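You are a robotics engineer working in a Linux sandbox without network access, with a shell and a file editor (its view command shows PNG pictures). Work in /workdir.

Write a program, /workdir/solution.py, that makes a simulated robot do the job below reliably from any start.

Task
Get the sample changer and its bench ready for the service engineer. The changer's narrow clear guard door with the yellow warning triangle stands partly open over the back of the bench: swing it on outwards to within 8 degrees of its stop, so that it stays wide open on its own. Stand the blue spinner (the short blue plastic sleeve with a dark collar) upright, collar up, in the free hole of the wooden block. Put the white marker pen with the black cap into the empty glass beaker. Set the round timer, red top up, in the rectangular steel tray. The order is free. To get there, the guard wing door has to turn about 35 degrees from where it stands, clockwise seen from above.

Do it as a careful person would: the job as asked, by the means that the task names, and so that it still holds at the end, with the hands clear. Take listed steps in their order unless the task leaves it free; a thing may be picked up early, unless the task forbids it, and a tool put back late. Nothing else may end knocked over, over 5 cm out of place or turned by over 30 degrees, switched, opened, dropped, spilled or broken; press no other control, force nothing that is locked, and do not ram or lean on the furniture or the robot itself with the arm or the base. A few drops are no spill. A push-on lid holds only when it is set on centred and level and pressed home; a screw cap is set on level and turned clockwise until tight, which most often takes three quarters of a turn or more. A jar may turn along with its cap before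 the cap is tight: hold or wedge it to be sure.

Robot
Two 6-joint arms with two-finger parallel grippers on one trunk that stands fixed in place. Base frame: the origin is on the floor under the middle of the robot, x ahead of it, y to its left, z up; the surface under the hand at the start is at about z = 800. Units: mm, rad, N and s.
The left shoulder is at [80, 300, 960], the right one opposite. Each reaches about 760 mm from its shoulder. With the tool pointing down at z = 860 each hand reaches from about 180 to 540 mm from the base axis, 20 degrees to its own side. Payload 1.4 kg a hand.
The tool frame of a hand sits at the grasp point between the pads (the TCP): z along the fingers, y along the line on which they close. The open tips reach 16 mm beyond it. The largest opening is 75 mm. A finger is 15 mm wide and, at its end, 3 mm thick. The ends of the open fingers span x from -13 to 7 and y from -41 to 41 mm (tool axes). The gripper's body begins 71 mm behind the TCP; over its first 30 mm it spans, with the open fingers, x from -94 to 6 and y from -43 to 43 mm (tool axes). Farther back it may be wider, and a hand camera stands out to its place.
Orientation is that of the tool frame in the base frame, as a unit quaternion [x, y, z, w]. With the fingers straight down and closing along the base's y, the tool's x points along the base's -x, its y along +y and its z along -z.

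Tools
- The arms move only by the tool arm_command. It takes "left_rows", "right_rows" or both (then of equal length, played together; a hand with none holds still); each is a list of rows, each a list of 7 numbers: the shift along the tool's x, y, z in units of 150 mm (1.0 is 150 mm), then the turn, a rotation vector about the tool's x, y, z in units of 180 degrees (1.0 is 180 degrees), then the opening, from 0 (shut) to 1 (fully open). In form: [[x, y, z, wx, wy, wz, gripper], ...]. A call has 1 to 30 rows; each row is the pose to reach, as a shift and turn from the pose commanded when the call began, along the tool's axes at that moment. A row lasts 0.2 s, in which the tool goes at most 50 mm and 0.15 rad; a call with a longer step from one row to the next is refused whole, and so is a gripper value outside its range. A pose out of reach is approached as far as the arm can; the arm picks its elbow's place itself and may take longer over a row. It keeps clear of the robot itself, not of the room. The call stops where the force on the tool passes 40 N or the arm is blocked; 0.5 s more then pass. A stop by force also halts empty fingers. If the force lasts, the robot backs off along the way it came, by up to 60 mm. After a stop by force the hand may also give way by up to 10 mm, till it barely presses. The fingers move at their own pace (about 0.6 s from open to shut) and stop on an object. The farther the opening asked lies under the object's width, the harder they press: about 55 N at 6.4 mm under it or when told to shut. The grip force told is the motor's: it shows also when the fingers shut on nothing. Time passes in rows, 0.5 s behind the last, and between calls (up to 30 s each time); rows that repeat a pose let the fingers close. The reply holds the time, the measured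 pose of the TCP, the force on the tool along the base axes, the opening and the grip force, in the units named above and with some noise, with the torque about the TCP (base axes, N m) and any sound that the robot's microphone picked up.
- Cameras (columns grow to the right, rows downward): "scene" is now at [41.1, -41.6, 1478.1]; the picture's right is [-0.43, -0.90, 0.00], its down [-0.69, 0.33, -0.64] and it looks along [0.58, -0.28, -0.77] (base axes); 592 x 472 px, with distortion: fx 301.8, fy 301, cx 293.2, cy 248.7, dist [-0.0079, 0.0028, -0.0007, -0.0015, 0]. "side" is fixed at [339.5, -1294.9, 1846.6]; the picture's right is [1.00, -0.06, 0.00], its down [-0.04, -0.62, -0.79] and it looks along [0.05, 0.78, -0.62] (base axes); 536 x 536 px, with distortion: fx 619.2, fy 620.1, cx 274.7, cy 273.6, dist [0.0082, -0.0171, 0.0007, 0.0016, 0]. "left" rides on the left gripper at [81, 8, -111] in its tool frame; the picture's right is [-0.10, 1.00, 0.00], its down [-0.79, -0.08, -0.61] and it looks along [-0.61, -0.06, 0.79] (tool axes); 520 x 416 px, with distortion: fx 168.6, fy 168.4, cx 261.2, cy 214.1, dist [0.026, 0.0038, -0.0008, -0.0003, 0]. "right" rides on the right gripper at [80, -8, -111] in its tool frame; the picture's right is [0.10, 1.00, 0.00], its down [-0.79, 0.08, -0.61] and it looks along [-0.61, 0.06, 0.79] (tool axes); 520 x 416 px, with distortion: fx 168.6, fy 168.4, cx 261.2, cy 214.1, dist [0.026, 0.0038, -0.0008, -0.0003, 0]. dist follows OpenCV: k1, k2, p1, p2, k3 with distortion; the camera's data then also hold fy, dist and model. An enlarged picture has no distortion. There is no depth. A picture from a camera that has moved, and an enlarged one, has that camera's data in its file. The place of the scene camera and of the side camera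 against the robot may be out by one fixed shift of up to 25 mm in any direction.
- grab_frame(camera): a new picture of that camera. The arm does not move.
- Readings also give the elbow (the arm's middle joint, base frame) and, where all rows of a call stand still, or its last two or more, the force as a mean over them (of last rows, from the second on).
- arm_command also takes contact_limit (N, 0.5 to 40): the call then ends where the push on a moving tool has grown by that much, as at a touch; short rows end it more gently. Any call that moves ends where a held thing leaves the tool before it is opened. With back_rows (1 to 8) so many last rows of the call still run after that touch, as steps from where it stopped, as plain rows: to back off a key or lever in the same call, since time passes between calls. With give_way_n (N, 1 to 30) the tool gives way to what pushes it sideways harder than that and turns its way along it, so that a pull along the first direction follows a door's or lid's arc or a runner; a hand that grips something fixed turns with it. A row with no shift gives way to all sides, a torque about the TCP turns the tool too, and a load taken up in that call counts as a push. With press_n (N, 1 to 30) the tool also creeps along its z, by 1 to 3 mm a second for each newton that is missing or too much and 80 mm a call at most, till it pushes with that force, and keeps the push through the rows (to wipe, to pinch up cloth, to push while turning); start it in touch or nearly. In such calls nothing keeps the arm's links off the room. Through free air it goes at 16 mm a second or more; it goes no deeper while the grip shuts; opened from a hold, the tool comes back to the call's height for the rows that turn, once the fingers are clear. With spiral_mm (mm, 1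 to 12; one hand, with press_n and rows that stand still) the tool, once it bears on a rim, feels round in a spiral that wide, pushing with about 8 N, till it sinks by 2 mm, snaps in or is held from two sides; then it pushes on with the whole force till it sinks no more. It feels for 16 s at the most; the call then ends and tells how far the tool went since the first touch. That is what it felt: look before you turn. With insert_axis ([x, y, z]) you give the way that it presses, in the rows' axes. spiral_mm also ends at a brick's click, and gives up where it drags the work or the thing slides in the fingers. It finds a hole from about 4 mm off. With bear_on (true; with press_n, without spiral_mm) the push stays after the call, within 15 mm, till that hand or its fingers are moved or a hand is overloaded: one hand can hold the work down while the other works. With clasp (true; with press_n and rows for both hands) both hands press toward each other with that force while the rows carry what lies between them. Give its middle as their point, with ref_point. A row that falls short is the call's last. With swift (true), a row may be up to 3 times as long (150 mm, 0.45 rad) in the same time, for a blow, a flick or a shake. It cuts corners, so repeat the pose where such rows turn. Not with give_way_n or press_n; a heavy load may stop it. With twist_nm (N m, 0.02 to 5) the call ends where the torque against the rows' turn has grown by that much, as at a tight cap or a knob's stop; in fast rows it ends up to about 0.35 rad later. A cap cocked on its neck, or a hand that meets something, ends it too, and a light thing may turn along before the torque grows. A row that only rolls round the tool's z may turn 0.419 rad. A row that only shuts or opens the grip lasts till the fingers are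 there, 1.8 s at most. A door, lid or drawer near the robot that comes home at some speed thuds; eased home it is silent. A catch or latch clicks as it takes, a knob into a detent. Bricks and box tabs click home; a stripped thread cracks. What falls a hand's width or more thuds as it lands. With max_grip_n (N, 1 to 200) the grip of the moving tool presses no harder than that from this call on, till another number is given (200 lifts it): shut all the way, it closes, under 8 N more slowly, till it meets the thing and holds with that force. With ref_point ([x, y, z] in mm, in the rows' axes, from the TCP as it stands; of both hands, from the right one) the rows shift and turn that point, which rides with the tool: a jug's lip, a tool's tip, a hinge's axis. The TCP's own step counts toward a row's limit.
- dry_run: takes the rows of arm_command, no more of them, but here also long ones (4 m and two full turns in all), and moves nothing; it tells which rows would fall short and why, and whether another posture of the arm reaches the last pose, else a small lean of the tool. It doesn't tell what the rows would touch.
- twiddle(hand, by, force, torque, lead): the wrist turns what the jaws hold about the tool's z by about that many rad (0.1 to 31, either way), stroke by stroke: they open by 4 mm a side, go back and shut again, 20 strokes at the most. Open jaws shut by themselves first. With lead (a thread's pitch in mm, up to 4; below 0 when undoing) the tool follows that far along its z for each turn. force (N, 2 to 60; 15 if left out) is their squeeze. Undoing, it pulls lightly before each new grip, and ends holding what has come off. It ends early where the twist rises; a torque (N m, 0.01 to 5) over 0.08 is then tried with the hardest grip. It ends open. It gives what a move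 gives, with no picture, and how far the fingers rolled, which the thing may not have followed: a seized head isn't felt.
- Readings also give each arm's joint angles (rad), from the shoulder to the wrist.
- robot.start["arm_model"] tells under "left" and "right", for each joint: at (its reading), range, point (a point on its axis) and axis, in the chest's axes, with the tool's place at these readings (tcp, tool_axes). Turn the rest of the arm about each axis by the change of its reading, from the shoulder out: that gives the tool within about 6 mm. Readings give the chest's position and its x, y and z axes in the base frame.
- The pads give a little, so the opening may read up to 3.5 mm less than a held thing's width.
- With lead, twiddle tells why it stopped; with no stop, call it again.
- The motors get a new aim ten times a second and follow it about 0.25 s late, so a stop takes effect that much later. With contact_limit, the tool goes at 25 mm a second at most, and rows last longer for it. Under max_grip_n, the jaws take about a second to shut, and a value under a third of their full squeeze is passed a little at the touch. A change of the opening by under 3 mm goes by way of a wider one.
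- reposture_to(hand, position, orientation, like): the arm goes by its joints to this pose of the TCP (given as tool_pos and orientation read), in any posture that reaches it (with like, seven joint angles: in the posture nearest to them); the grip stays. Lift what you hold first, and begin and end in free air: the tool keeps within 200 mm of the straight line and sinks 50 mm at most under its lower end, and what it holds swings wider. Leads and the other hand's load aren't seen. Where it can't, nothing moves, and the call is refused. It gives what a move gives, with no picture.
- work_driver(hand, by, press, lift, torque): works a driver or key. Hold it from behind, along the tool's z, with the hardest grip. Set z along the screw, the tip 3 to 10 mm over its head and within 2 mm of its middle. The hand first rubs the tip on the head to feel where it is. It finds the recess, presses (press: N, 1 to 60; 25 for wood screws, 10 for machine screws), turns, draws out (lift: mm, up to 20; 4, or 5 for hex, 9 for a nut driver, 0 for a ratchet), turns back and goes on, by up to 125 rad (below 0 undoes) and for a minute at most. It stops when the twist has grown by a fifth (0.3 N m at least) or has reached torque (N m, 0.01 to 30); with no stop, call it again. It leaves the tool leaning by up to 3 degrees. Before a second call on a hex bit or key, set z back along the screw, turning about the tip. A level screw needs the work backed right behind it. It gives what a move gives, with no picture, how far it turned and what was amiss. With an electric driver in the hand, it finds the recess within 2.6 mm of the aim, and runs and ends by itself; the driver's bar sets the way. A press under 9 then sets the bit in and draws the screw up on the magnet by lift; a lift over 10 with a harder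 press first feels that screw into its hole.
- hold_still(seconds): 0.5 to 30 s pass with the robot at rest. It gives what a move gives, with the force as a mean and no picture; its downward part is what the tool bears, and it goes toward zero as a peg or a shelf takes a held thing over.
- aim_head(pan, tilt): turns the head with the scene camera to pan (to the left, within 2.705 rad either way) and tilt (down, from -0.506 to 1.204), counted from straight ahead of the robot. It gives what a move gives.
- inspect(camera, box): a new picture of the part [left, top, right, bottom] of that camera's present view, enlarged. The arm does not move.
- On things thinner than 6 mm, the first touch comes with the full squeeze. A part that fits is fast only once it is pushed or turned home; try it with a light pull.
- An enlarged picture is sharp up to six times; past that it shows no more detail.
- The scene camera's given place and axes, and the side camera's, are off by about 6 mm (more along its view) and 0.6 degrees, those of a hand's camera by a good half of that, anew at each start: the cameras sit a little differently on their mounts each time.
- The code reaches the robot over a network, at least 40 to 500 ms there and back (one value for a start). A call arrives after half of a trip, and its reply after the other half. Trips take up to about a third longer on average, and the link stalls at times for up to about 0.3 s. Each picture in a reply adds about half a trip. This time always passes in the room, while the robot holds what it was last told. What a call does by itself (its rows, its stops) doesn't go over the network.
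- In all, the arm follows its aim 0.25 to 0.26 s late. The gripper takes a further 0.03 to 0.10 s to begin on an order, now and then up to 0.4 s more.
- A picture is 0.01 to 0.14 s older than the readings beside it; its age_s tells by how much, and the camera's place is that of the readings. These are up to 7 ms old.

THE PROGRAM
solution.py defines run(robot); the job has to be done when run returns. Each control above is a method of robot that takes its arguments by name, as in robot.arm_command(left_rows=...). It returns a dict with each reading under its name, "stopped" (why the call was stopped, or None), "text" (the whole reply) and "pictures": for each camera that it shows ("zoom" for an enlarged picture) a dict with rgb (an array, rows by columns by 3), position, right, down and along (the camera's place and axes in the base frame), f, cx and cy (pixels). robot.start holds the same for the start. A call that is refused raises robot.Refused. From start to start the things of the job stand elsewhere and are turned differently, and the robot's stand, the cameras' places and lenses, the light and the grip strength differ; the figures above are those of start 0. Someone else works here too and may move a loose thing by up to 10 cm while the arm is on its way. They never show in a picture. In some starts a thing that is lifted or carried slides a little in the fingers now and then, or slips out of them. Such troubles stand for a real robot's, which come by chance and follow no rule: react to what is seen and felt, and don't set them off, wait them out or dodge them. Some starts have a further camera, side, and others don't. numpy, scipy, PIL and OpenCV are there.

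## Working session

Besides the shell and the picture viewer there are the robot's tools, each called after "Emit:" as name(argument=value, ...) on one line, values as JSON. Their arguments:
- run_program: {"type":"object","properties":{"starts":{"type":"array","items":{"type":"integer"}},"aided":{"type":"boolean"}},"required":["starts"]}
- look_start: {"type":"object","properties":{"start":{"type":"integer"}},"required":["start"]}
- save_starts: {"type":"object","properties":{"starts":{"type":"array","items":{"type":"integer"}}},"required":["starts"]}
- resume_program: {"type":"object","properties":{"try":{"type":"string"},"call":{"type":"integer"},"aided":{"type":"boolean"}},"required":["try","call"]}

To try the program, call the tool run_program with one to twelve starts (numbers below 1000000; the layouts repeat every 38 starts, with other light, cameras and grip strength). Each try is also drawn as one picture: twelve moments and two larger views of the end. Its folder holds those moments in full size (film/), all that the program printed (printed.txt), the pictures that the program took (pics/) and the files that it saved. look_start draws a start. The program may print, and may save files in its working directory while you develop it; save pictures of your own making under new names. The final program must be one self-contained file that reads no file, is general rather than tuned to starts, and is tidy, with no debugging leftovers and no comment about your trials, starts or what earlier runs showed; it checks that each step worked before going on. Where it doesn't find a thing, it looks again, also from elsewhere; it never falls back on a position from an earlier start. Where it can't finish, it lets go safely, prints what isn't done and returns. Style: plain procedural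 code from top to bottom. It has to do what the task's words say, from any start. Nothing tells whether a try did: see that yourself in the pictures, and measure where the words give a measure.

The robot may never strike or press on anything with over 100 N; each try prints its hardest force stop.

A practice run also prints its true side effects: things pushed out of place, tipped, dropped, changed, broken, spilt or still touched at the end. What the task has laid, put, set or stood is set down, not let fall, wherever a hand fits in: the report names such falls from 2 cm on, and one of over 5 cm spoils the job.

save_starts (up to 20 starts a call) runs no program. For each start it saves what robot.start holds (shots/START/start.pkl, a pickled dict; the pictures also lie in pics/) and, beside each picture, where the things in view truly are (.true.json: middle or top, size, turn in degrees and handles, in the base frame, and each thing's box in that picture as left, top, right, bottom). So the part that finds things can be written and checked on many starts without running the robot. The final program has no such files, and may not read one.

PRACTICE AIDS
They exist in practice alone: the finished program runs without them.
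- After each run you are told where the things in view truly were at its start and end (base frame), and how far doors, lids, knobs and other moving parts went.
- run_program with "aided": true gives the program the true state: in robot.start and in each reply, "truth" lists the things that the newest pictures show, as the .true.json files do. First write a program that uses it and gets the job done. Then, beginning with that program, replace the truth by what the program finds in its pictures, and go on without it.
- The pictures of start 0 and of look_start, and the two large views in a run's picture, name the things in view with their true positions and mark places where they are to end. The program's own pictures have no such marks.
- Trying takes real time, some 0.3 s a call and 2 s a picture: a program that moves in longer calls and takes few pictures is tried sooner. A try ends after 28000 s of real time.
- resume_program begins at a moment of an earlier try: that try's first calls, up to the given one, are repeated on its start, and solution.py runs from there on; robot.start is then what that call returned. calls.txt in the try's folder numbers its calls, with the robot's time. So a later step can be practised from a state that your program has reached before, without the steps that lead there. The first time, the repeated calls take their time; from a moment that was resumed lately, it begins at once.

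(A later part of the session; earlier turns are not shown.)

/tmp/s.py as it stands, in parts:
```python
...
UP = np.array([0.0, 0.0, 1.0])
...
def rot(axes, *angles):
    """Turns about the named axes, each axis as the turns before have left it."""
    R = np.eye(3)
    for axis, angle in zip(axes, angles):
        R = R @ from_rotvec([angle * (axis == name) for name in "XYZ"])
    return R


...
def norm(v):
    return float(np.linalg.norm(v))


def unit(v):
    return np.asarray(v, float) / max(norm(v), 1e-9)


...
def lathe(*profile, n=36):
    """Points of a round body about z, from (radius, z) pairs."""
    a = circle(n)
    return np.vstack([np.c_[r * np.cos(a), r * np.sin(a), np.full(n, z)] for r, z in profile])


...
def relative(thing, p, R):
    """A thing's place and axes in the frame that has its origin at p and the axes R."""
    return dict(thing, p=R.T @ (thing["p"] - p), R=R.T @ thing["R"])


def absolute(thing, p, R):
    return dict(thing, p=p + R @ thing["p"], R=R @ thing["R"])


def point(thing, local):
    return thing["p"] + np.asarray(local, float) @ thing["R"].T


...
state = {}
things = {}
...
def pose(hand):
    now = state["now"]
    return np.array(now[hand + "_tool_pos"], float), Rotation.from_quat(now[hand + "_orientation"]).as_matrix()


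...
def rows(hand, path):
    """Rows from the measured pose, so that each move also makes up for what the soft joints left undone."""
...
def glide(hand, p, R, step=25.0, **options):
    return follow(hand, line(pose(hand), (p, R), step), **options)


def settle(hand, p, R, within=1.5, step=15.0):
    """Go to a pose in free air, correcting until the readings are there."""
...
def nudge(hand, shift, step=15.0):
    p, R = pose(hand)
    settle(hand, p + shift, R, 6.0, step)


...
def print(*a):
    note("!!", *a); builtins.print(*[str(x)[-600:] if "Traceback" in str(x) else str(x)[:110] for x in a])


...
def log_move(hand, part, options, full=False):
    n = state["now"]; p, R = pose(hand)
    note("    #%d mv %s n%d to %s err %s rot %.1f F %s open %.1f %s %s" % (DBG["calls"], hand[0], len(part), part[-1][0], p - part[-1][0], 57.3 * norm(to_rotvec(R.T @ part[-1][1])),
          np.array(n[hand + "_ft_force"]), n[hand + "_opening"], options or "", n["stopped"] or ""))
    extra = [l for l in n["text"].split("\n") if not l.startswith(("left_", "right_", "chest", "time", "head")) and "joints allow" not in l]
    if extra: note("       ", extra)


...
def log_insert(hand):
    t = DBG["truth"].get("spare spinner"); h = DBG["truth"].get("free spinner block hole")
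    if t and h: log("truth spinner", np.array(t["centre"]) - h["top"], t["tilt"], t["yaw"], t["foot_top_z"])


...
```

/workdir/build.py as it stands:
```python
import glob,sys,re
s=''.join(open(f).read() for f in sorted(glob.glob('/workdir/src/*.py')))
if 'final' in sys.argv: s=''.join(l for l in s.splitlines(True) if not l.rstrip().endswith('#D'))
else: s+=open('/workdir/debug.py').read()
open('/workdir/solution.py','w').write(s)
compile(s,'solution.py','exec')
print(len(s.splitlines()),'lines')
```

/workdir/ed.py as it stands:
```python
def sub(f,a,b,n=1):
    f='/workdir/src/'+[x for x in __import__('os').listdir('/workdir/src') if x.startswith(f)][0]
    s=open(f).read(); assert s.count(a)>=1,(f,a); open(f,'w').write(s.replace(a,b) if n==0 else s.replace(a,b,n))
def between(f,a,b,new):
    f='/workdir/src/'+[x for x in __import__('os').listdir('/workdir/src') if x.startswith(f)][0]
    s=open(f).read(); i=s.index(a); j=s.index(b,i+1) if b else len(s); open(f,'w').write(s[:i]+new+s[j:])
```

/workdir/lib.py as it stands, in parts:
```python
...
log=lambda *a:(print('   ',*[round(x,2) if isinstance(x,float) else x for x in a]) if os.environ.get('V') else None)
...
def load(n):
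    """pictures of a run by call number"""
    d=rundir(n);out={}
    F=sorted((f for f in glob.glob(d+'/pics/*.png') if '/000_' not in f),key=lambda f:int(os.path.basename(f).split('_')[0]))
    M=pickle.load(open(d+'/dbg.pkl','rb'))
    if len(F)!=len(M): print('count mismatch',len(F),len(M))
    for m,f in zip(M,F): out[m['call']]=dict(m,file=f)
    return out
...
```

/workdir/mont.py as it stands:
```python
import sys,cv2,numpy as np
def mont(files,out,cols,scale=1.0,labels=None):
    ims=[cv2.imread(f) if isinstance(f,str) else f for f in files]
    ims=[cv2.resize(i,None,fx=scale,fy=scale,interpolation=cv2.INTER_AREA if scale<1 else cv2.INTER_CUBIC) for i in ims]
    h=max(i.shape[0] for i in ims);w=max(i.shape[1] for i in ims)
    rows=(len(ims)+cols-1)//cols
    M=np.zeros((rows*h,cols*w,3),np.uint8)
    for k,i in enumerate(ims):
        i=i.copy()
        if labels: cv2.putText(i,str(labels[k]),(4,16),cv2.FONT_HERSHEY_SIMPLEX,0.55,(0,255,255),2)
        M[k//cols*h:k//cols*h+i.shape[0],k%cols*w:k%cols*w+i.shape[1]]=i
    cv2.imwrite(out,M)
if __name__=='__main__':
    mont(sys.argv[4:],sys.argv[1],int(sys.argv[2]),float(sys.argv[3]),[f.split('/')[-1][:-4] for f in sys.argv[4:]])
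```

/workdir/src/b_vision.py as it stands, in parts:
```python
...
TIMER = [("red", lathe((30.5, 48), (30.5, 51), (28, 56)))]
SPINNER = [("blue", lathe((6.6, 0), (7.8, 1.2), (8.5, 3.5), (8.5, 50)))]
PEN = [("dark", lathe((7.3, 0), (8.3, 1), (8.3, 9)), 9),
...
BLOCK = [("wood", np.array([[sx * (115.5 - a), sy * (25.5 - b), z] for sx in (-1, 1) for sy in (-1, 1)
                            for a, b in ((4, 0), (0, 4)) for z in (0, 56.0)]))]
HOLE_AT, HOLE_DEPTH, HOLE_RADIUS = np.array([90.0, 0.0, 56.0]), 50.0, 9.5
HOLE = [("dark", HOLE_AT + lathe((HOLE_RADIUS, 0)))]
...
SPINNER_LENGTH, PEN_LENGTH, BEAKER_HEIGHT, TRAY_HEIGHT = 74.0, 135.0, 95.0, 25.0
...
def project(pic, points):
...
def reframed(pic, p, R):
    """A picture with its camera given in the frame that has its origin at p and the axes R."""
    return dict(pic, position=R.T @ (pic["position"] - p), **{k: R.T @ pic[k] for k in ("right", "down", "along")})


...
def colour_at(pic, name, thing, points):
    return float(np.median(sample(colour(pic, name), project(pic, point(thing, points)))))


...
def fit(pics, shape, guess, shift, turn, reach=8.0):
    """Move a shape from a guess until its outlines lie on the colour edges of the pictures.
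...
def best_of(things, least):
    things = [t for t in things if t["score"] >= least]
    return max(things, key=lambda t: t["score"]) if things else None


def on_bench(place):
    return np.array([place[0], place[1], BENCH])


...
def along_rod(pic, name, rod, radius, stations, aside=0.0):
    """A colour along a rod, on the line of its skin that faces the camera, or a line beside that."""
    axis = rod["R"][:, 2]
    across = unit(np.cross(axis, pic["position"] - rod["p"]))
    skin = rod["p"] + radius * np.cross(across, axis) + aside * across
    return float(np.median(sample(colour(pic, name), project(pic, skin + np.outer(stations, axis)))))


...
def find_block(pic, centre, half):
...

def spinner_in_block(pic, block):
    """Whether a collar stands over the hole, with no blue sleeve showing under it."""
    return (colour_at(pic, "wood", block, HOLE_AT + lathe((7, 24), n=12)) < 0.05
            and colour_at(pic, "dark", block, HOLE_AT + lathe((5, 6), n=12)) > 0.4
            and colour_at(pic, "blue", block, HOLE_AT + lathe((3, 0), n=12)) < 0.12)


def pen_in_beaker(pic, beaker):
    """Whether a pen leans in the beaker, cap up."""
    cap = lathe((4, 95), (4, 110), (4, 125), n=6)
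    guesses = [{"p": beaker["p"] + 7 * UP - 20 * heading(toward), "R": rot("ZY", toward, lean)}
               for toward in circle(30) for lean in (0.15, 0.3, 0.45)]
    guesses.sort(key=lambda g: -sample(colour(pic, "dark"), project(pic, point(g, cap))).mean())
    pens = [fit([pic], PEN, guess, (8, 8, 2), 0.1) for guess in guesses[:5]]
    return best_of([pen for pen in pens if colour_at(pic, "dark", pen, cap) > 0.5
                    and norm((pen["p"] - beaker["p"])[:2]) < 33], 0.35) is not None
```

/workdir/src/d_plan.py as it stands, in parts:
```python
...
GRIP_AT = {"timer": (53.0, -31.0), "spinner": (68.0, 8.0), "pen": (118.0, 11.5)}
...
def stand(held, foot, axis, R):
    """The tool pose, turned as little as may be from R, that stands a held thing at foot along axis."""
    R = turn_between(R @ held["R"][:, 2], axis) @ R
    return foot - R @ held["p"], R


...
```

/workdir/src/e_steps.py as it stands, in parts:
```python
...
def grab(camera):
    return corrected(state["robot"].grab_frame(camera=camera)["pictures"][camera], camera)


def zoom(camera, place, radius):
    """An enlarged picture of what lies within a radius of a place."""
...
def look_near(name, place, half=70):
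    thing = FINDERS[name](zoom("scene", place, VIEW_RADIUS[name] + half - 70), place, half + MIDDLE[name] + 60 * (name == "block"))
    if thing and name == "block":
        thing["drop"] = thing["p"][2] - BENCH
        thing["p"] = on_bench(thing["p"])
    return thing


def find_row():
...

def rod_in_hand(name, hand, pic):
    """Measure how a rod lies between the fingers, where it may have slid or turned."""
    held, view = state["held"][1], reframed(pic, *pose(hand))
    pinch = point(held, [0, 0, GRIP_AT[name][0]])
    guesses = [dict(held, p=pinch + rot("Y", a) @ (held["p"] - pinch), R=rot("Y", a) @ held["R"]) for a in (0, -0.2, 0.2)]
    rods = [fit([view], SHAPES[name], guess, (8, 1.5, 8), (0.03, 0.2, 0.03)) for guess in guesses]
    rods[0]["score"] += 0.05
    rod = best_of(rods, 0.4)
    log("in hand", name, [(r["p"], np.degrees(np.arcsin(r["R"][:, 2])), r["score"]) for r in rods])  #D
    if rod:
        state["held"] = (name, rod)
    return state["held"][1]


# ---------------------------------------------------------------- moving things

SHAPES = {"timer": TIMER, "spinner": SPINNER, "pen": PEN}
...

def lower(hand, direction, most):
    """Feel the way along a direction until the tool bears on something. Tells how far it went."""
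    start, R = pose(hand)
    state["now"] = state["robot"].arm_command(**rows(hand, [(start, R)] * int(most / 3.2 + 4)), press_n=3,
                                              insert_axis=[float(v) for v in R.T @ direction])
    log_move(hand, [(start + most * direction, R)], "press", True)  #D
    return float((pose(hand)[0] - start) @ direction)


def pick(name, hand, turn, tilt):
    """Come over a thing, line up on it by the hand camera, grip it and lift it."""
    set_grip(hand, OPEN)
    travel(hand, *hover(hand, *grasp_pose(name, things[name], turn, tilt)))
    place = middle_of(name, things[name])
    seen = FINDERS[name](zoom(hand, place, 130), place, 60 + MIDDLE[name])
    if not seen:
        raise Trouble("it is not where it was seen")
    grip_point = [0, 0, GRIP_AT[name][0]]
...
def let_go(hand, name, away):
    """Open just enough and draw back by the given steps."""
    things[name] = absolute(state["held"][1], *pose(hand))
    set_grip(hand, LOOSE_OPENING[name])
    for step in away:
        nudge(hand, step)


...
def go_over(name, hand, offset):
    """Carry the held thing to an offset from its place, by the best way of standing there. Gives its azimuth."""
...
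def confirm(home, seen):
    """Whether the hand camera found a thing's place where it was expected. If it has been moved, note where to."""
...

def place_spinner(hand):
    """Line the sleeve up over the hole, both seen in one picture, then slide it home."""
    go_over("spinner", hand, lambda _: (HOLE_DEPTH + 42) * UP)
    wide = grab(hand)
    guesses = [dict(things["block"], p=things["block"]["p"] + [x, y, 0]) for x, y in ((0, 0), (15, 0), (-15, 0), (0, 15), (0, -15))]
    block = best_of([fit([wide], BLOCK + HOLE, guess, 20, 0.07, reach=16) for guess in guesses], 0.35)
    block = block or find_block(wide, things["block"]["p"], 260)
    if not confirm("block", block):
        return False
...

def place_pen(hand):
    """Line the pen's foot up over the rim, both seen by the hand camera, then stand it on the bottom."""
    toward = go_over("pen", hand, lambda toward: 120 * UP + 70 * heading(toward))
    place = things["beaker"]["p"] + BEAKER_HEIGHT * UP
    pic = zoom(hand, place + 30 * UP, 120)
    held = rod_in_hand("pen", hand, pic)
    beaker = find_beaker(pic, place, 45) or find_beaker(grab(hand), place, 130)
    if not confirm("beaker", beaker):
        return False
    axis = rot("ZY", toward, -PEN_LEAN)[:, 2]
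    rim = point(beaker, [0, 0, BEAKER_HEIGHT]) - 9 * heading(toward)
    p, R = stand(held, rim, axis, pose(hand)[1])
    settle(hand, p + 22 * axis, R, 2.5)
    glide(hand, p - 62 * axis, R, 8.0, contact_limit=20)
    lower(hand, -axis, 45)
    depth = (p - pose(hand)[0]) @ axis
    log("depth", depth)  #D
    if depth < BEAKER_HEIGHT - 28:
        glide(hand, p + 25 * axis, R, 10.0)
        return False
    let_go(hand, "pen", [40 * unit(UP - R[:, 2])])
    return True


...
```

View /workdir/v/m.png

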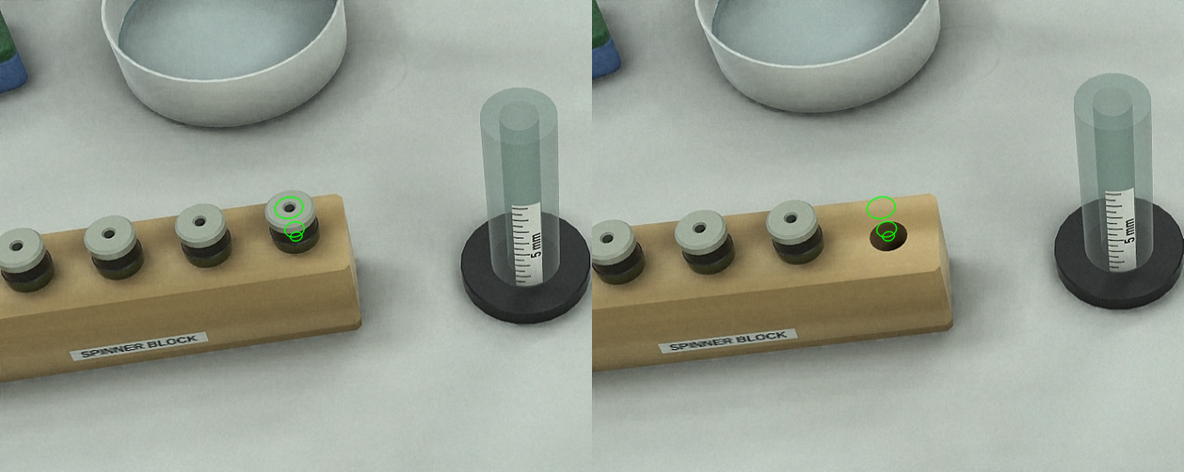

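```bash
cd /workdir; python3 - <<'E'
from ed import *
between('b','def spinner_in_block','def pen_in_beaker','''def spinner_in_block(pic, block):
    """Whether a collar with its pale top stands on the block over the hole, with no blue sleeve showing under it."""
    seated = {"p": point(block, HOLE_AT) - HOLE_DEPTH * UP, "R": np.eye(3)}
    top = lathe((7, SPINNER_LENGTH), n=12)
    return (colour_at(pic, "wood", seated, top) < 0.5 * colour_at(pic, "wood", block, HOLE_AT + lathe((19, 0), n=24))
            and colour_at(pic, "dark", seated, top) < 0.45
            and along_rod(pic, "dark", seated, 12, range(52, 67)) > 0.45
            and along_rod(pic, "blue", seated, 12, range(50, 57)) < 0.1)


''')
sub('b','(8.5, 3.5), (8.5, 50)','(8.53, 3.5), (8.53, 50)')
sub('e','''        thing["p"] = on_bench(thing["p"])
''','''        thing["p"] = on_bench(thing["p"])
        if thing["R"][:, 0] @ things.get("row", thing)["R"][:, 0] < 0:
            thing["R"] = thing["R"] @ rot("Z", np.pi)
''')
between('e','def rod_in_hand','# ---------------------------------------------------------------- moving things','''def rod_in_hand(name, hand, pic):
    """Measure how a rod lies between the fingers. A turn about the pinch hardly shows, so it needs clear proof."""
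    held, view = state["held"][1], reframed(pic, *pose(hand))
    pinch, rods = point(held, [0, 0, GRIP_AT[name][0]]), []
    for turn in (0, -0.15, 0.15, -0.3, 0.3):
        guess = dict(held, p=pinch + rot("Y", turn) @ (held["p"] - pinch), R=rot("Y", turn) @ held["R"])
        rod = fit([view], SHAPES[name], guess, (8, 1.5, 8), (0.03, 0.05 if name == "pen" else 0.005, 0.03))
        rods.append(dict(rod, score=rod["score"] - 0.1 * bool(turn)))
    rod = best_of(rods, 0.4)
    log("in hand", name, point(held, [0, 0, GRIP_AT[name][0]]), np.degrees(np.arcsin(held["R"][0, 2])), "->", rod and (point(rod, [0, 0, GRIP_AT[name][0]]), np.degrees(np.arcsin(rod["R"][:2, 2]))), [r["score"] for r in rods])  #D
    if rod:
        state["held"] = (name, rod)
    return state["held"][1]


''')
between('e','def lower','def pick','''def lower(hand, direction, most, **options):
    """Feel the way along a direction until the tool bears on something. Tells how far it went."""
    start, R = pose(hand)
    state["now"] = state["robot"].arm_command(**rows(hand, [(start, R)] * int(most / 3.2 + 4)), press_n=3,
                                              insert_axis=[float(v) for v in R.T @ direction], **options)
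    log_move(hand, [(start + most * direction, R)], "press", True)  #D
    return float((pose(hand)[0] - start) @ direction)


''')
between('e','def place_spinner','def place_pen','''def steer_down(hand, hole):
    """Bring the sleeve's tip down to the hole, both seen in one picture. Gives the tip's height, or None if it is off.

    The tool sinks at every step, since the joints lose motion when they reverse.
    """
    for height in (30, 21, 14, 9, 5, 2, None):
        tip = absolute(state["held"][1], *pose(hand))["p"]
        pic = zoom(hand, (hole["p"] + tip) / 2 + 25 * UP, 75)
        rod = absolute(rod_in_hand("spinner", hand, pic), *pose(hand))
        seen = fit([pic], [("dark", lathe((HOLE_RADIUS, 0)))], hole, 5, 0, reach=5)
        if seen["score"] > 0.5:
            hole.update(seen)
        gap = relative(rod, hole["p"], hole["R"])["p"]
        log("hole", hole["p"], seen["score"], "gap", gap, relative(rod, hole["p"], hole["R"])["R"][:2, 2] * 57.3)  #D
        log_insert(hand)  #D
        if seen["score"] < 0.3:
            return None
        if gap[2] < 8 and norm(gap[:2]) < (0.9 if height else 2.0):
            return gap[2]
        if height:
            p, R = pose(hand)
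            glide(hand, p + point(hole, [0, 0, min(height, gap[2])]) - rod["p"], R, 4.0)
    return None


def place_spinner(hand):
    go_over("spinner", hand, lambda _: (HOLE_DEPTH + 55) * UP)
    wide = grab(hand)
    guesses = [dict(things["block"], p=things["block"]["p"] + [x, y, 0]) for x, y in ((0, 0), (15, 0), (-15, 0), (0, 15), (0, -15))]
    block = best_of([fit([wide], BLOCK + HOLE, guess, 20, 0.07, reach=16) for guess in guesses], 0.55)
    block = block or find_block(wide, things["block"]["p"], 260)
    if not confirm("block", block):
        return False
    hole = {"p": point(block, HOLE_AT), "R": block["R"]}
    held, axis = rod_in_hand("spinner", hand, wide), hole["R"][:, 2]
    settle(hand, *stand(held, point(hole, [0, 0, 42]), axis, pose(hand)[1]), 1.5)
    height = steer_down(hand, hole)
    depth = -15.0
    if height is not None:
        depth = lower(hand, -axis, HOLE_DEPTH + 25) - height
        log("depth", depth)  #D
        if depth < HOLE_DEPTH - 10:
            depth += lower(hand, -axis, HOLE_DEPTH + 25, spiral_mm=4)
            log("spiral depth", depth)  #D
    if depth < HOLE_DEPTH - 16:
        nudge(hand, (depth + 40) * axis, 8.0)
        return False
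    let_go(hand, "spinner", [30 * unit(UP - pose(hand)[1][:, 2]), 30 * UP])
    return True


''')
E
python3 - <<'E'
from lib import *
D=load(15)
for k in D:
    m=D[k];b=m['things'].get('block')
    if b and m['camera']=='scene' and k<340:
        p=pic(m)
        if p['f']>1400 and norm(project(p,point(b,HOLE_AT))-[296,236])<30:
            seated = {"p": point(b, HOLE_AT) - HOLE_DEPTH * UP, "R": np.eye(3)};top = lathe((7, SPINNER_LENGTH), n=12)
            print(k,spinner_in_block(p,b),np.round([colour_at(p,"wood",seated,top),colour_at(p,"wood",b,HOLE_AT+lathe((19,0),n=24)),colour_at(p,"dark",seated,top),along_rod(p,"dark",seated,12,range(52,67)),along_rod(p,"blue",seated,12,range(50,57))],2).tolist())
E
python3 build.py
```

```text
23 False [0.36, 0.38, -0.03, 0.72, -0.23]
61 False [0.36, 0.37, -0.03, 0.73, -0.23]
92 False [0.36, 0.37, -0.03, 0.73, -0.22]
130 False [0.36, 0.38, -0.04, 0.71, -0.21]
161 False [0.36, 0.37, -0.04, 0.72, -0.21]
244 False [0.36, 0.38, -0.03, 0.72, -0.18]
315 True [0.04, 0.32, 0.07, 0.75, -0.11]
316 True [0.03, 0.31, 0.07, 0.75, -0.12]
339 True [0.04, 0.32, 0.07, 0.74, -0.11]
1369 lines
```

Emit:
run_program(starts=[0,13,2], aided=true)

```text
start 0: the program ran to its end; ended at 749 s after 536 calls; force stops 0; side effects: spinner block was pushed out of place; picture: runs/017_start0/film.png
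truly, at the start (base frame, mm): guard wing door middle [761.0, -158.0, 1194.0], turned to 65.0 degrees (shut 0.0, open 100.0); spare spinner middle [313.0, -99.0, 811.0], turned -90.0 degrees; free spinner block hole top [520.0, -190.0, 806.0], turned -90.0 degrees; marker pen middle [270.0, 20.0, 809.0], turned -90.0 degrees; lab beaker middle [349.0, 115.0, 847.0], turned -71.0 degrees; kitchen timer middle [208.0, -227.0, 817.0], turned -7.0 degrees; parts tray middle [309.0, -534.0, 812.0], turned -70.0 degrees; filled red-capped tube middle [505.0, 276.0, 895.0], turned -90.0 degrees; filled blue-capped tube middle [505.0, 244.0, 895.0], turned -90.0 degrees; depth gauge middle [530.0, -310.0, 865.0], turned -90.0 degrees; filled green-capped tube middle [505.0, 212.0, 895.0], turned -90.0 degrees; tube cap middle [505.0, 276.0, 982.0], turned -90.0 degrees; tube cap middle [505.0, 244.0, 982.0], turned -90.0 degrees; filled yellow-capped tube middle [505.0, 180.0, 895.0], turned -90.0 degrees; tube rack middle [505.0, 180.0, 835.0], turned -90.0 degrees; tube cap middle [505.0, 212.0, 982.0], turned -90.0 degrees
truly, at the end (base frame, mm): guard wing door middle [709.0, -107.0, 1194.0], turned to 100.0 degrees (shut 0.0, open 100.0); spare spinner middle [426.0, -192.0, 843.0], turned 32.0 degrees; free spinner block hole top [427.0, -192.0, 806.0], turned -119.0 degrees; marker pen middle [353.0, 125.0, 870.0], turned 79.0 degrees; lab beaker middle [350.0, 115.0, 847.0], turned -71.0 degrees; kitchen timer middle [311.0, -537.0, 821.0], turned 31.0 degrees; parts tray middle [309.0, -534.0, 812.0], turned -70.0 degrees; dial middle [311.0, -537.0, 852.0], turned to 0.0 degrees (shut 0.0, open 355.0)
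truly, parts that move: guard wing door turns from 0 (shut) to 100 (open) degrees: 65 at the start, 65 to 100 on the way, 100 at the end; dial turns from 0 (shut) to 355 (open) degrees: 0 at the start, 0 to 0 on the way, 0 at the end; top bench drawer slides from 0 (shut) to 380 (open) mm: 0 at the start, 0 to 0 on the way, 0 at the end
pen: it slipped from the fingers
spinner: it did not go into its place
spinner: it did not go into its place
All done.

start 13: the program ran to its end; ended at 403 s after 452 calls; force stops 0; side effects: none; picture: runs/017_start13/film.png
truly, at the start (base frame, mm): guard wing door middle [811.0, -108.0, 1194.0], turned to 65.0 degrees (shut 0.0, open 100.0); spare spinner middle [363.0, -49.0, 811.0], turned -90.0 degrees; free spinner block hole top [570.0, -140.0, 806.0], turned -90.0 degrees; marker pen middle [320.0, 70.0, 809.0], turned -90.0 degrees; lab beaker middle [482.0, 11.0, 847.0], turned 96.0 degrees; kitchen timer middle [398.0, -161.0, 817.0], turned -76.0 degrees; parts tray middle [350.0, -448.0, 812.0], turned -110.0 degrees; dial middle [398.0, -161.0, 848.0], turned to 0.0 degrees (shut 0.0, open 355.0); filled blue-capped tube middle [555.0, 294.0, 895.0], turned -90.0 degrees; filled red-capped tube middle [555.0, 326.0, 895.0], turned -90.0 degrees; filled green-capped tube middle [555.0, 262.0, 895.0], turned -90.0 degrees; filled yellow-capped tube middle [555.0, 230.0, 895.0], turned -90.0 degrees; tube rack middle [555.0, 230.0, 835.0], turned -90.0 degrees; tube cap middle [555.0, 294.0, 982.0], turned -90.0 degrees; empty white-capped tube middle [555.0, 198.0, 895.0], turned -90.0 degrees; tube cap middle [555.0, 262.0, 982.0], turned -90.0 degrees
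truly, at the end (base frame, mm): guard wing door middle [759.0, -57.0, 1194.0], turned to 100.0 degrees (shut 0.0, open 100.0); spare spinner middle [363.0, -49.0, 811.0], turned -90.0 degrees; free spinner block hole top [570.0, -140.0, 806.0], turned -90.0 degrees; marker pen middle [497.0, 7.0, 870.0], turned -19.0 degrees; lab beaker middle [486.0, 9.0, 847.0], turned 96.0 degrees; kitchen timer middle [353.0, -453.0, 821.0], turned -127.0 degrees; parts tray middle [350.0, -448.0, 812.0], turned -110.0 degrees; dial middle [353.0, -453.0, 852.0], turned to 0.3 degrees (shut 0.0, open 355.0)
truly, parts that move: guard wing door turns from 0 (shut) to 100 (open) degrees: 65 at the start, 65 to 100 on the way, 100 at the end; dial turns from 0 (shut) to 355 (open) degrees: 0 at the start, 0 to 0.3 on the way, 0.3 at the end; top bench drawer slides from 0 (shut) to 380 (open) mm: 0 at the start, 0 to 0 on the way, 0 at the end; mixer switch turns from -12 (shut) to 12 (open) degrees: -12 at the start, -12 to -12 on the way, -12 at the end; rubber mixer cup slides from 0 (shut) to 4 (open) mm: -0 at the start, -0 to -0 on the way, -0 at the end
timer: it is not where it was seen
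Not done: spinner

start 2: the program ran to its end; ended at 521 s after 628 calls; force stops 1, the hardest at 43 N; side effects: timer on the floor; timer was dropped, not set down; picture: runs/017_start2/film.png
truly, at the start (base frame, mm): guard wing door middle [761.0, -8.0, 1194.0], turned to 65.0 degrees (shut 0.0, open 100.0); spare spinner middle [313.0, 51.0, 811.0], turned -90.0 degrees; free spinner block hole top [520.0, -40.0, 806.0], turned -90.0 degrees; marker pen middle [270.0, 170.0, 809.0], turned -90.0 degrees; lab beaker middle [410.0, 252.0, 847.0], turned -128.0 degrees; kitchen timer middle [265.0, -117.0, 817.0], turned -120.0 degrees; parts tray middle [388.0, -343.0, 812.0], turned -55.0 degrees; empty blue-capped tube middle [505.0, 266.0, 895.0], turned -90.0 degrees; filled yellow-capped tube middle [505.0, 330.0, 895.0], turned -90.0 degrees; tube rack middle [505.0, 330.0, 835.0], turned -90.0 degrees; filled green-capped tube middle [505.0, 362.0, 895.0], turned -90.0 degrees; vial cap middle [535.0, -286.0, 861.0], turned -90.0 degrees; vial cap middle [535.0, -332.0, 861.0], turned -90.0 degrees; filled blue-capped tube middle [505.0, 394.0, 895.0], turned -90.0 degrees; sample vial middle [535.0, -286.0, 834.0], turned -90.0 degrees; tube cap middle [505.0, 266.0, 982.0], turned -90.0 degrees
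truly, at the end (base frame, mm): guard wing door middle [709.0, 43.0, 1194.0], turned to 100.0 degrees (shut 0.0, open 100.0); spare spinner middle [501.0, -52.0, 843.0], turned 140.0 degrees; free spinner block hole top [500.0, -53.0, 806.0], turned -96.0 degrees; marker pen middle [421.0, 257.0, 869.0], turned 40.0 degrees; lab beaker middle [413.0, 253.0, 847.0], turned -128.0 degrees; kitchen timer middle [42.0, -640.0, 17.0], turned 62.0 degrees; parts tray middle [389.0, -344.0, 812.0], turned -55.0 degrees
truly, parts that move: guard wing door turns from 0 (shut) to 100 (open) degrees: 65 at the start, 65 to 100 on the way, 100 at the end; dial turns from 0 (shut) to 355 (open) degrees: 0 at the start, 0 to 1.7 on the way, 1 at the end; mixer switch turns from -12 (shut) to 12 (open) degrees: -12 at the start, -12 to -12 on the way, -12 at the end; top bench drawer slides from 0 (shut) to 380 (open) mm: 0 at the start, 0 to 0 on the way, 0 at the end; rubber mixer cup slides from 0 (shut) to 4 (open) mm: -0 at the start, -0 to -0 on the way, -0 at the end
timer: it did not go into its place
timer: stopped in row 1 (right hand): the force on the tool passed its limit at 43 N (the readings are from af
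Not done: timer
```

```bash
cd /workdir; f=runs/017_start2/log.txt; a=$(grep -n "grasp timer" $f | head -1 | cut -d: -f1); sed -n "$a,+62p" $f | grep -v "way room" | cut -c1-200 | sed 's/ open / /'
```

```text
[37 36] grasp timer [ 263.5 -106.8  830.7] truth (265.00 -117.00 817.00)
    #38 mv r n4 to [ 263.5 -106.8  830.7] err [-0.5  0.1 -0.2] rot 0.2 F [ 0.8 -0.2  1.8] 61.2  
    #39 mv r n3 to [ 263.  -106.7  865.5] err [-5.4 -3.7 -8.4] rot 1.4 F [ 3.   1.4 -2.2] 62.7  
    #40 mv r n1 to [ 263.  -106.7  865.5] err [-1.6 -1.3 -2.1] rot 0.8 F [-0.2 -0.8 -5. ] 60.9  
[40 39] placing 1.17 37.50
    #43 mv r n10 to [ 390.5 -330.5  904.9] err [0.8 4.2 1.6] rot 1.4 F [-6.1  2.1 -3.2] 60.6  
    #44 mv r n1 to [ 390.5 -330.5  879.9] err [3.1 1.2 5.1] rot 0.8 F [1.4 0.5 0.1] 60.6  
[45 43] confirm tray ([  2. -18.   0.] [ 0.   0.  57.3] 0.62)
    #46 mv r n2 to [ 392.5 -348.5  866.9] err [-1.9 -1.4  0.5] rot 0.3 F [-2.6  0.8 -1.5] 60.6  
    #47 mv r n3 to [ 392.5 -348.5  846.9] err [-0.6 -0.8 15.5] rot 0.5 F [ 0.7  0.1 11.6] 60.6 {'contact_limit': 20} 
    #48 mv r n1 to [ 391.9 -349.3  822.4] err [ 0.3  0.1 40.6] rot 0.1 F [-1.4  0.8  4.5] 60.6 press 
    #49 mv r n3 to [ 392.2 -349.2  903. ] err [ -3.2   0.5 -17.2] rot 1.6 F [ 2.  -0.7 -3.4] 60.6  
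    #50 mv r n2 to [ 392.2 -349.2  903. ] err [-0.4  0.9  0.4] rot 0.4 F [-1.3  0.6 -5.5] 60.6  
[50 52] placing 1.17 37.50
    #53 mv r n1 to [ 390.5 -330.5  879.9] err [ 2.1 -1.9  5.3] rot 0.9 F [ 5.1 -1.1 -1.2] 60.6  
[54 53] confirm tray ([  2. -18.   0.] [ 0.   0.  57.3] 0.60)
    #55 mv r n2 to [ 392.5 -348.6  866.9] err [1.4 1.3 5.3] rot 0.8 F [-1.1  0.3  0.1] 60.6  
    #56 mv r n1 to [ 392.5 -348.6  866.9] err [-0.4  0.2 -0.8] rot 0.4 F [0.  0.1 0. ] 60.6  
    #57 mv r n3 to [ 392.5 -348.6  846.9] err [ 1.1 -0.3 15.5] rot 0.3 F [-0.3  0.2 11. ] 60.6 {'contact_limit': 20} 
    #58 mv r n1 to [ 393.6 -348.9  822.4] err [ 0.  -0.3 40.6] rot 0.1 F [-0.9  0.7  3.8] 60.6 press 
    #59 mv r n3 to [ 393.6 -349.2  903. ] err [ -3.6   0.3 -16.1] rot 1.4 F [ 0.7  0.8 -3.8] 60.6  
    #60 mv r n2 to [ 393.6 -349.2  903. ] err [-0.6  0.2 -0.7] rot 0.5 F [-0.6  0.5 -5.4] 60.6  
[60 62] placing 1.17 37.50
    #63 mv r n1 to [ 390.5 -330.5  879.9] err [ 1.9 -3.   5.5] rot 0.9 F [ 6.8 -1.9 -1.5] 60.6  
[64 63] confirm tray ([  2. -18.   0.] [ 0.   0.  57.3] 0.60)
    #65 mv r n2 to [ 392.5 -348.5  866.9] err [1.7 0.8 3.9] rot 1.0 F [-1.8  0.2 -0.1] 60.6  
    #66 mv r n1 to [ 392.5 -348.5  866.9] err [ 0.5 -0.1 -0.6] rot 0.3 F [-1.9  1.1 -1. ] 60.6  
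    #67 mv r n3 to [ 392.5 -348.5  846.9] err [ 0.7 -0.1 15.5] rot 0.4 F [-4.   2.1  8.9] 60.6 {'contact_limit': 20} 
    #68 mv r n1 to [ 393.2 -348.6  822.4] err [ 0.6  0.2 40.5] rot 0.1 F [-3.1  0.5  4.4] 60.6 press 
    #69 mv r n3 to [ 393.8 -348.4  902.9] err [ -4.2   0.5 -17.5] rot 2.2 F [-0.1  0.  -4.7] 60.6  
    #70 mv r n2 to [ 393.8 -348.4  902.9] err [0.4 0.  1.9] rot 0.5 F [ 4.9 -0.2 -1.8] 60.6  
!! timer: it did not go into its place
    #72 mv r n11 to [ 263.5 -106.8  860.7] err [ 3.4 -3.9  0.2] rot 1.1 F [ 2.4  0.  -3.3] 60.6  
    #73 mv r n2 to [ 263.5 -106.8  846.7] err [ 2.6 -2.8 13.2] rot 1.0 F [2.5 0.5 9.3] 60.6  
    #74 mv r n1 to [ 263.5 -106.8  846.7] err [ 2.2 -2.4 12.1] rot 1.1 F [-0.7 -5.1 17.5] 60.6  
    #75 mv r n1 to [ 263.5 -106.8  846.7] err [ 2.2 -2.2 10.1] rot 1.1 F [-0.6 -4.7 29.3] 60.6  
    #76 mv r n1 to [ 263.5 -106.8  846.7] err [ 0.8 -3.   7.2] rot 1.0 F [-2.4 -8.2 35.2] 60.6  
    #77 mv r n1 to [ 263.5 -106.8  846.7] err [-1.7 -9.6 13.7] rot 2.6 F [-0.8 -1.1  7.1] 60.6  stopped in row 1 (right hand): the force on the tool passed its limit at 43 N (the readings are fro
        ['stops so far: 1, the hardest at 43 N', 'stopped in row 1 (right hand): the force on the tool passed its limit at 43 N (the readings are from after the stop); the commanded pose is now the me
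!! timer: stopped in row 1 (right hand): the force on the tool passed its limit at 43 N (the readings are from after the stop); the commanded pose is now the measured one
    #79 mv r n25 to [ 222.1 -530.9 1016.9] err [  2.4   4.9 -27.4] rot 3.2 F [-0.5  3.  -6. ] 60.6  
        ['stops so far: 1, the hardest at 43 N']
    #80 mv r n12 to [  26.6 -557.4 1084.1] err [ 1.8  3.9 -1.6] rot 1.5 F [ 0.7  1.6 -5.8] 60.3  
        ['stops so far: 1, the hardest at 43 N']
[81 88] seen tray {p [ 389.6 -333.2  800. ] x [-32.5  47.2   0. ] z [ 0.   0.  57.3] s 0.81} err [ 0.6 10.8]
[98 96] seen timer None err None
[99 96] seen block {p [519.7  56.7 800. ] x [ -0.5 -57.3   0. ] z [ 0.   0.  57.3] s 0.86} err None
[101 96] seen spinner {p [350.4  58.3 808. ] x [ -5.1   0.1 -57.1] z [-57.    1.7   5.2] s 0.78} err [0.6 8.4]
[102 96] seen beaker {p [410.6 258.3 800. ] x [56.7 -8.3  0. ] z [-0.  -0.  57.3] s 0.83} err [0.6 6.3]
[104 96] seen pen {p [273.1 247.4 809. ] x [  0.    0.  -57.3] z [ -0.4 -57.3  -0. ] s 0.74} err [ 2.6 10.4]
[104 96] plan (0.65 pen left 0.00 -0.30 {p [270.3 357.4 809. ] x [  0.    0.  -57.3] z [ -0.4 -57.3  -0. ] s 0.74})
    #105 mv l n4 to [  26.9  557.7 1082.7] err [-0.1  0.   0. ] rot 0.0 F [-0.1  0.9  0.2] 75.0  
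        ['stops so far: 1, the hardest at 43 N']
    #107 mv l n25 to [337.2 315.7 962.9] err [-0.5 -0.5  2.4] rot 0.6 F [1.3 0.8 2.3] 75.0  
        ['stops so far: 1, the hardest at 43 N']
    #108 mv l n11 to [272.3 129.4 910.5] err [-0.   0.2  1. ] rot 0.3 F [-0.6  0.5  1.9] 75.0  
        ['stops so far: 1, the hardest at 43 N']
```

```bash
cd /workdir; ls; wc -l src/*; cat src/c_arms.py
```

```text
L
build.py
core.py
debug.py
e1.py
e2.py
e3.py
e4.py
ed.py
kin.py
layouts.pkl
lib.py
mont.py
pics
runs
shots
show.py
solution.py
src
start0
t1.py
t10.py
t11.py
t12.py
t13.py
t14.py
t15.py
t16.py
t17.py
t18.py
t19.py
t2.py
t20.py
t21.py
t3.py
t4.py
t5.py
t6.py
t7.py
t8.py
t9.py
tab.py
tab2.py
v
vis0.py
   86 src/a_geometry.py
  381 src/b_vision.py
  129 src/c_arms.py
  197 src/d_plan.py
  483 src/e_steps.py
 1276 total
# ---------------------------------------------------------------- the arms

WRIST = np.array([-44.0, 0.0, -166.6])
UPPER_ARM, FOREARM, WRIST_LINK, ELBOW_SET = 264.0, 252.2, 74.0, 0.24
LOW = np.array([-2.4, -1.53, 0.04, -1.53, -1.53, -2.05])
HIGH = np.array([2.4, 2.05, 3.05, 1.53, 1.53, 2.05])
DRAWN_IN = [-0.3, 1.7, 1.2, 0.0, 0.0]
OPEN = 75.0

state = {}
things = {}


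class Trouble(Exception):
    """A step did not go as planned."""


def tool(toward, tilt=0.0):
    """Tool axes with the camera's side toward an azimuth and the fingers down, leaning to that side by tilt."""
    return rot("ZY", toward + np.pi, np.pi + tilt)


def shoulder(hand):
    return np.array([60.0, 300.0 * SIDE[hand], 960.0])


def joints(hand, p, R):
    """The joint angles for a tool pose, and how far they are from the nearest stop."""
    wrist = p + R @ WRIST - shoulder(hand)
    pan = azimuth(wrist)
    M = rot("Z", -pan) @ R
    pitch = np.arctan2(M[0, 2], M[2, 2]) % (2 * np.pi)
    out, up = norm(wrist[:2]) - 20 - WRIST_LINK * np.sin(pitch), wrist[2] - WRIST_LINK * np.cos(pitch)
    bend = np.arccos(np.clip((out ** 2 + up ** 2 - UPPER_ARM ** 2 - FOREARM ** 2) / (2 * UPPER_ARM * FOREARM), -1, 1))
    lift = np.arctan2(out, up) - np.arctan2(FOREARM * np.sin(bend), UPPER_ARM + FOREARM * np.cos(bend))
    q = np.array([pan, lift, bend + ELBOW_SET, pitch - lift - bend - ELBOW_SET,
                  -np.arcsin(np.clip(M[1, 2], -1, 1)), np.arctan2(M[1, 0], M[1, 1])])
    return q, min((q - LOW).min(), (HIGH - q).min(), bend - 0.25)


def chain(hand, q):
    """The tool pose for joint angles."""
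    links = np.array([20, UPPER_ARM, FOREARM, WRIST_LINK])
    slopes = np.array([np.pi / 2, q[1], q[1] + q[2] - ELBOW_SET, sum(q[1:4])])
    R = rot("ZYXZ", q[0], slopes[3], q[4], q[5])
    return shoulder(hand) + links @ np.sin(slopes) * heading(q[0]) + links @ np.cos(slopes) * UP - R @ WRIST, R


def pose(hand):
    now = state["now"]
    return np.array(now[hand + "_tool_pos"], float), Rotation.from_quat(now[hand + "_orientation"]).as_matrix()


def holding(hand):
    return state["grip"][hand] == 0 and state["now"][hand + "_opening"] > 8


def rows(hand, path):
    """Rows from the measured pose, so that each move also makes up for what the soft joints left undone."""
    (p0, R0), turn, found = pose(hand), np.zeros(3), []
    for p, R in path:
        short = to_rotvec(R0.T @ R)
        turn = min(short, short - 2 * np.pi * unit(short), key=lambda way: norm(way - turn))
        found.append([*(R0.T @ (p - p0) / 150), *(turn / np.pi), state["grip"][hand] / OPEN])
    return {hand + "_rows": found}


def in_reach(hand, path):
    some = [path[i] for i in np.unique(np.linspace(len(path) - 1, 0, 20).astype(int))]
    try:
        return "fall short" not in state["robot"].dry_run(**rows(hand, some))["text"]
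    except state["robot"].Refused:
        return False


def follow(hand, path, **options):
    """Move through a list of poses. With a contact limit, tells whether a touch ended the move."""
    for first in range(0, len(path), 25):
        part, held = line(pose(hand), path[first], 40.0, 0.14) + path[first + 1:first + 25], holding(hand)
        state["now"] = state["robot"].arm_command(**rows(hand, part), **options)
        log_move(hand, part, options)  #D
        if held and not holding(hand):
            raise Trouble("it slipped from the fingers")
        if state["now"]["stopped"] and "contact_limit" in options:
            return True
        if state["now"]["stopped"]:
            raise Trouble(state["now"]["stopped"])
        if "out of reach" in state["now"]["text"] and norm(pose(hand)[0] - part[-1][0]) > 20:
            raise Trouble("the arm fell short")
    return False


def line(start, end, step=25.0, turn_step=0.09):
    (p0, R0), (p1, R1) = start, end
    turn = to_rotvec(R0.T @ R1)
    count = int(max(1, np.ceil(norm(p1 - p0) / step), np.ceil(norm(turn) / turn_step)))
    return [(p0 + share * (p1 - p0), R0 @ from_rotvec(share * turn)) for share in np.arange(1, count + 1) / count]


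def swing(hand, q0, q1):
    """Poses along an even turn of all joints."""
    trial = [chain(hand, q) for q in np.linspace(q0, q1, 11)]
    count = 10 * max(max(norm(b[0] - a[0]) / 30, norm(b[1] - a[1]) / 0.13) for a, b in zip(trial, trial[1:]))
    return [chain(hand, q) for q in np.linspace(q0, q1, int(count) + 2)[1:]]


def glide(hand, p, R, step=25.0, **options):
    return follow(hand, line(pose(hand), (p, R), step), **options)


def settle(hand, p, R, within=1.5, step=15.0):
    """Go to a pose in free air, correcting until the readings are there."""
    for _ in range(6):
        glide(hand, p, R, step)
        at, axes = pose(hand)
        if norm((at - p) * [1, 1, 0.6]) < within and norm(to_rotvec(axes.T @ R)) < 0.01 * (1 + within):
            break


def nudge(hand, shift, step=15.0):
    p, R = pose(hand)
    settle(hand, p + shift, R, 6.0, step)


def set_grip(hand, opening):
    state["grip"][hand] = opening
    follow(hand, [pose(hand)] * 4)
```

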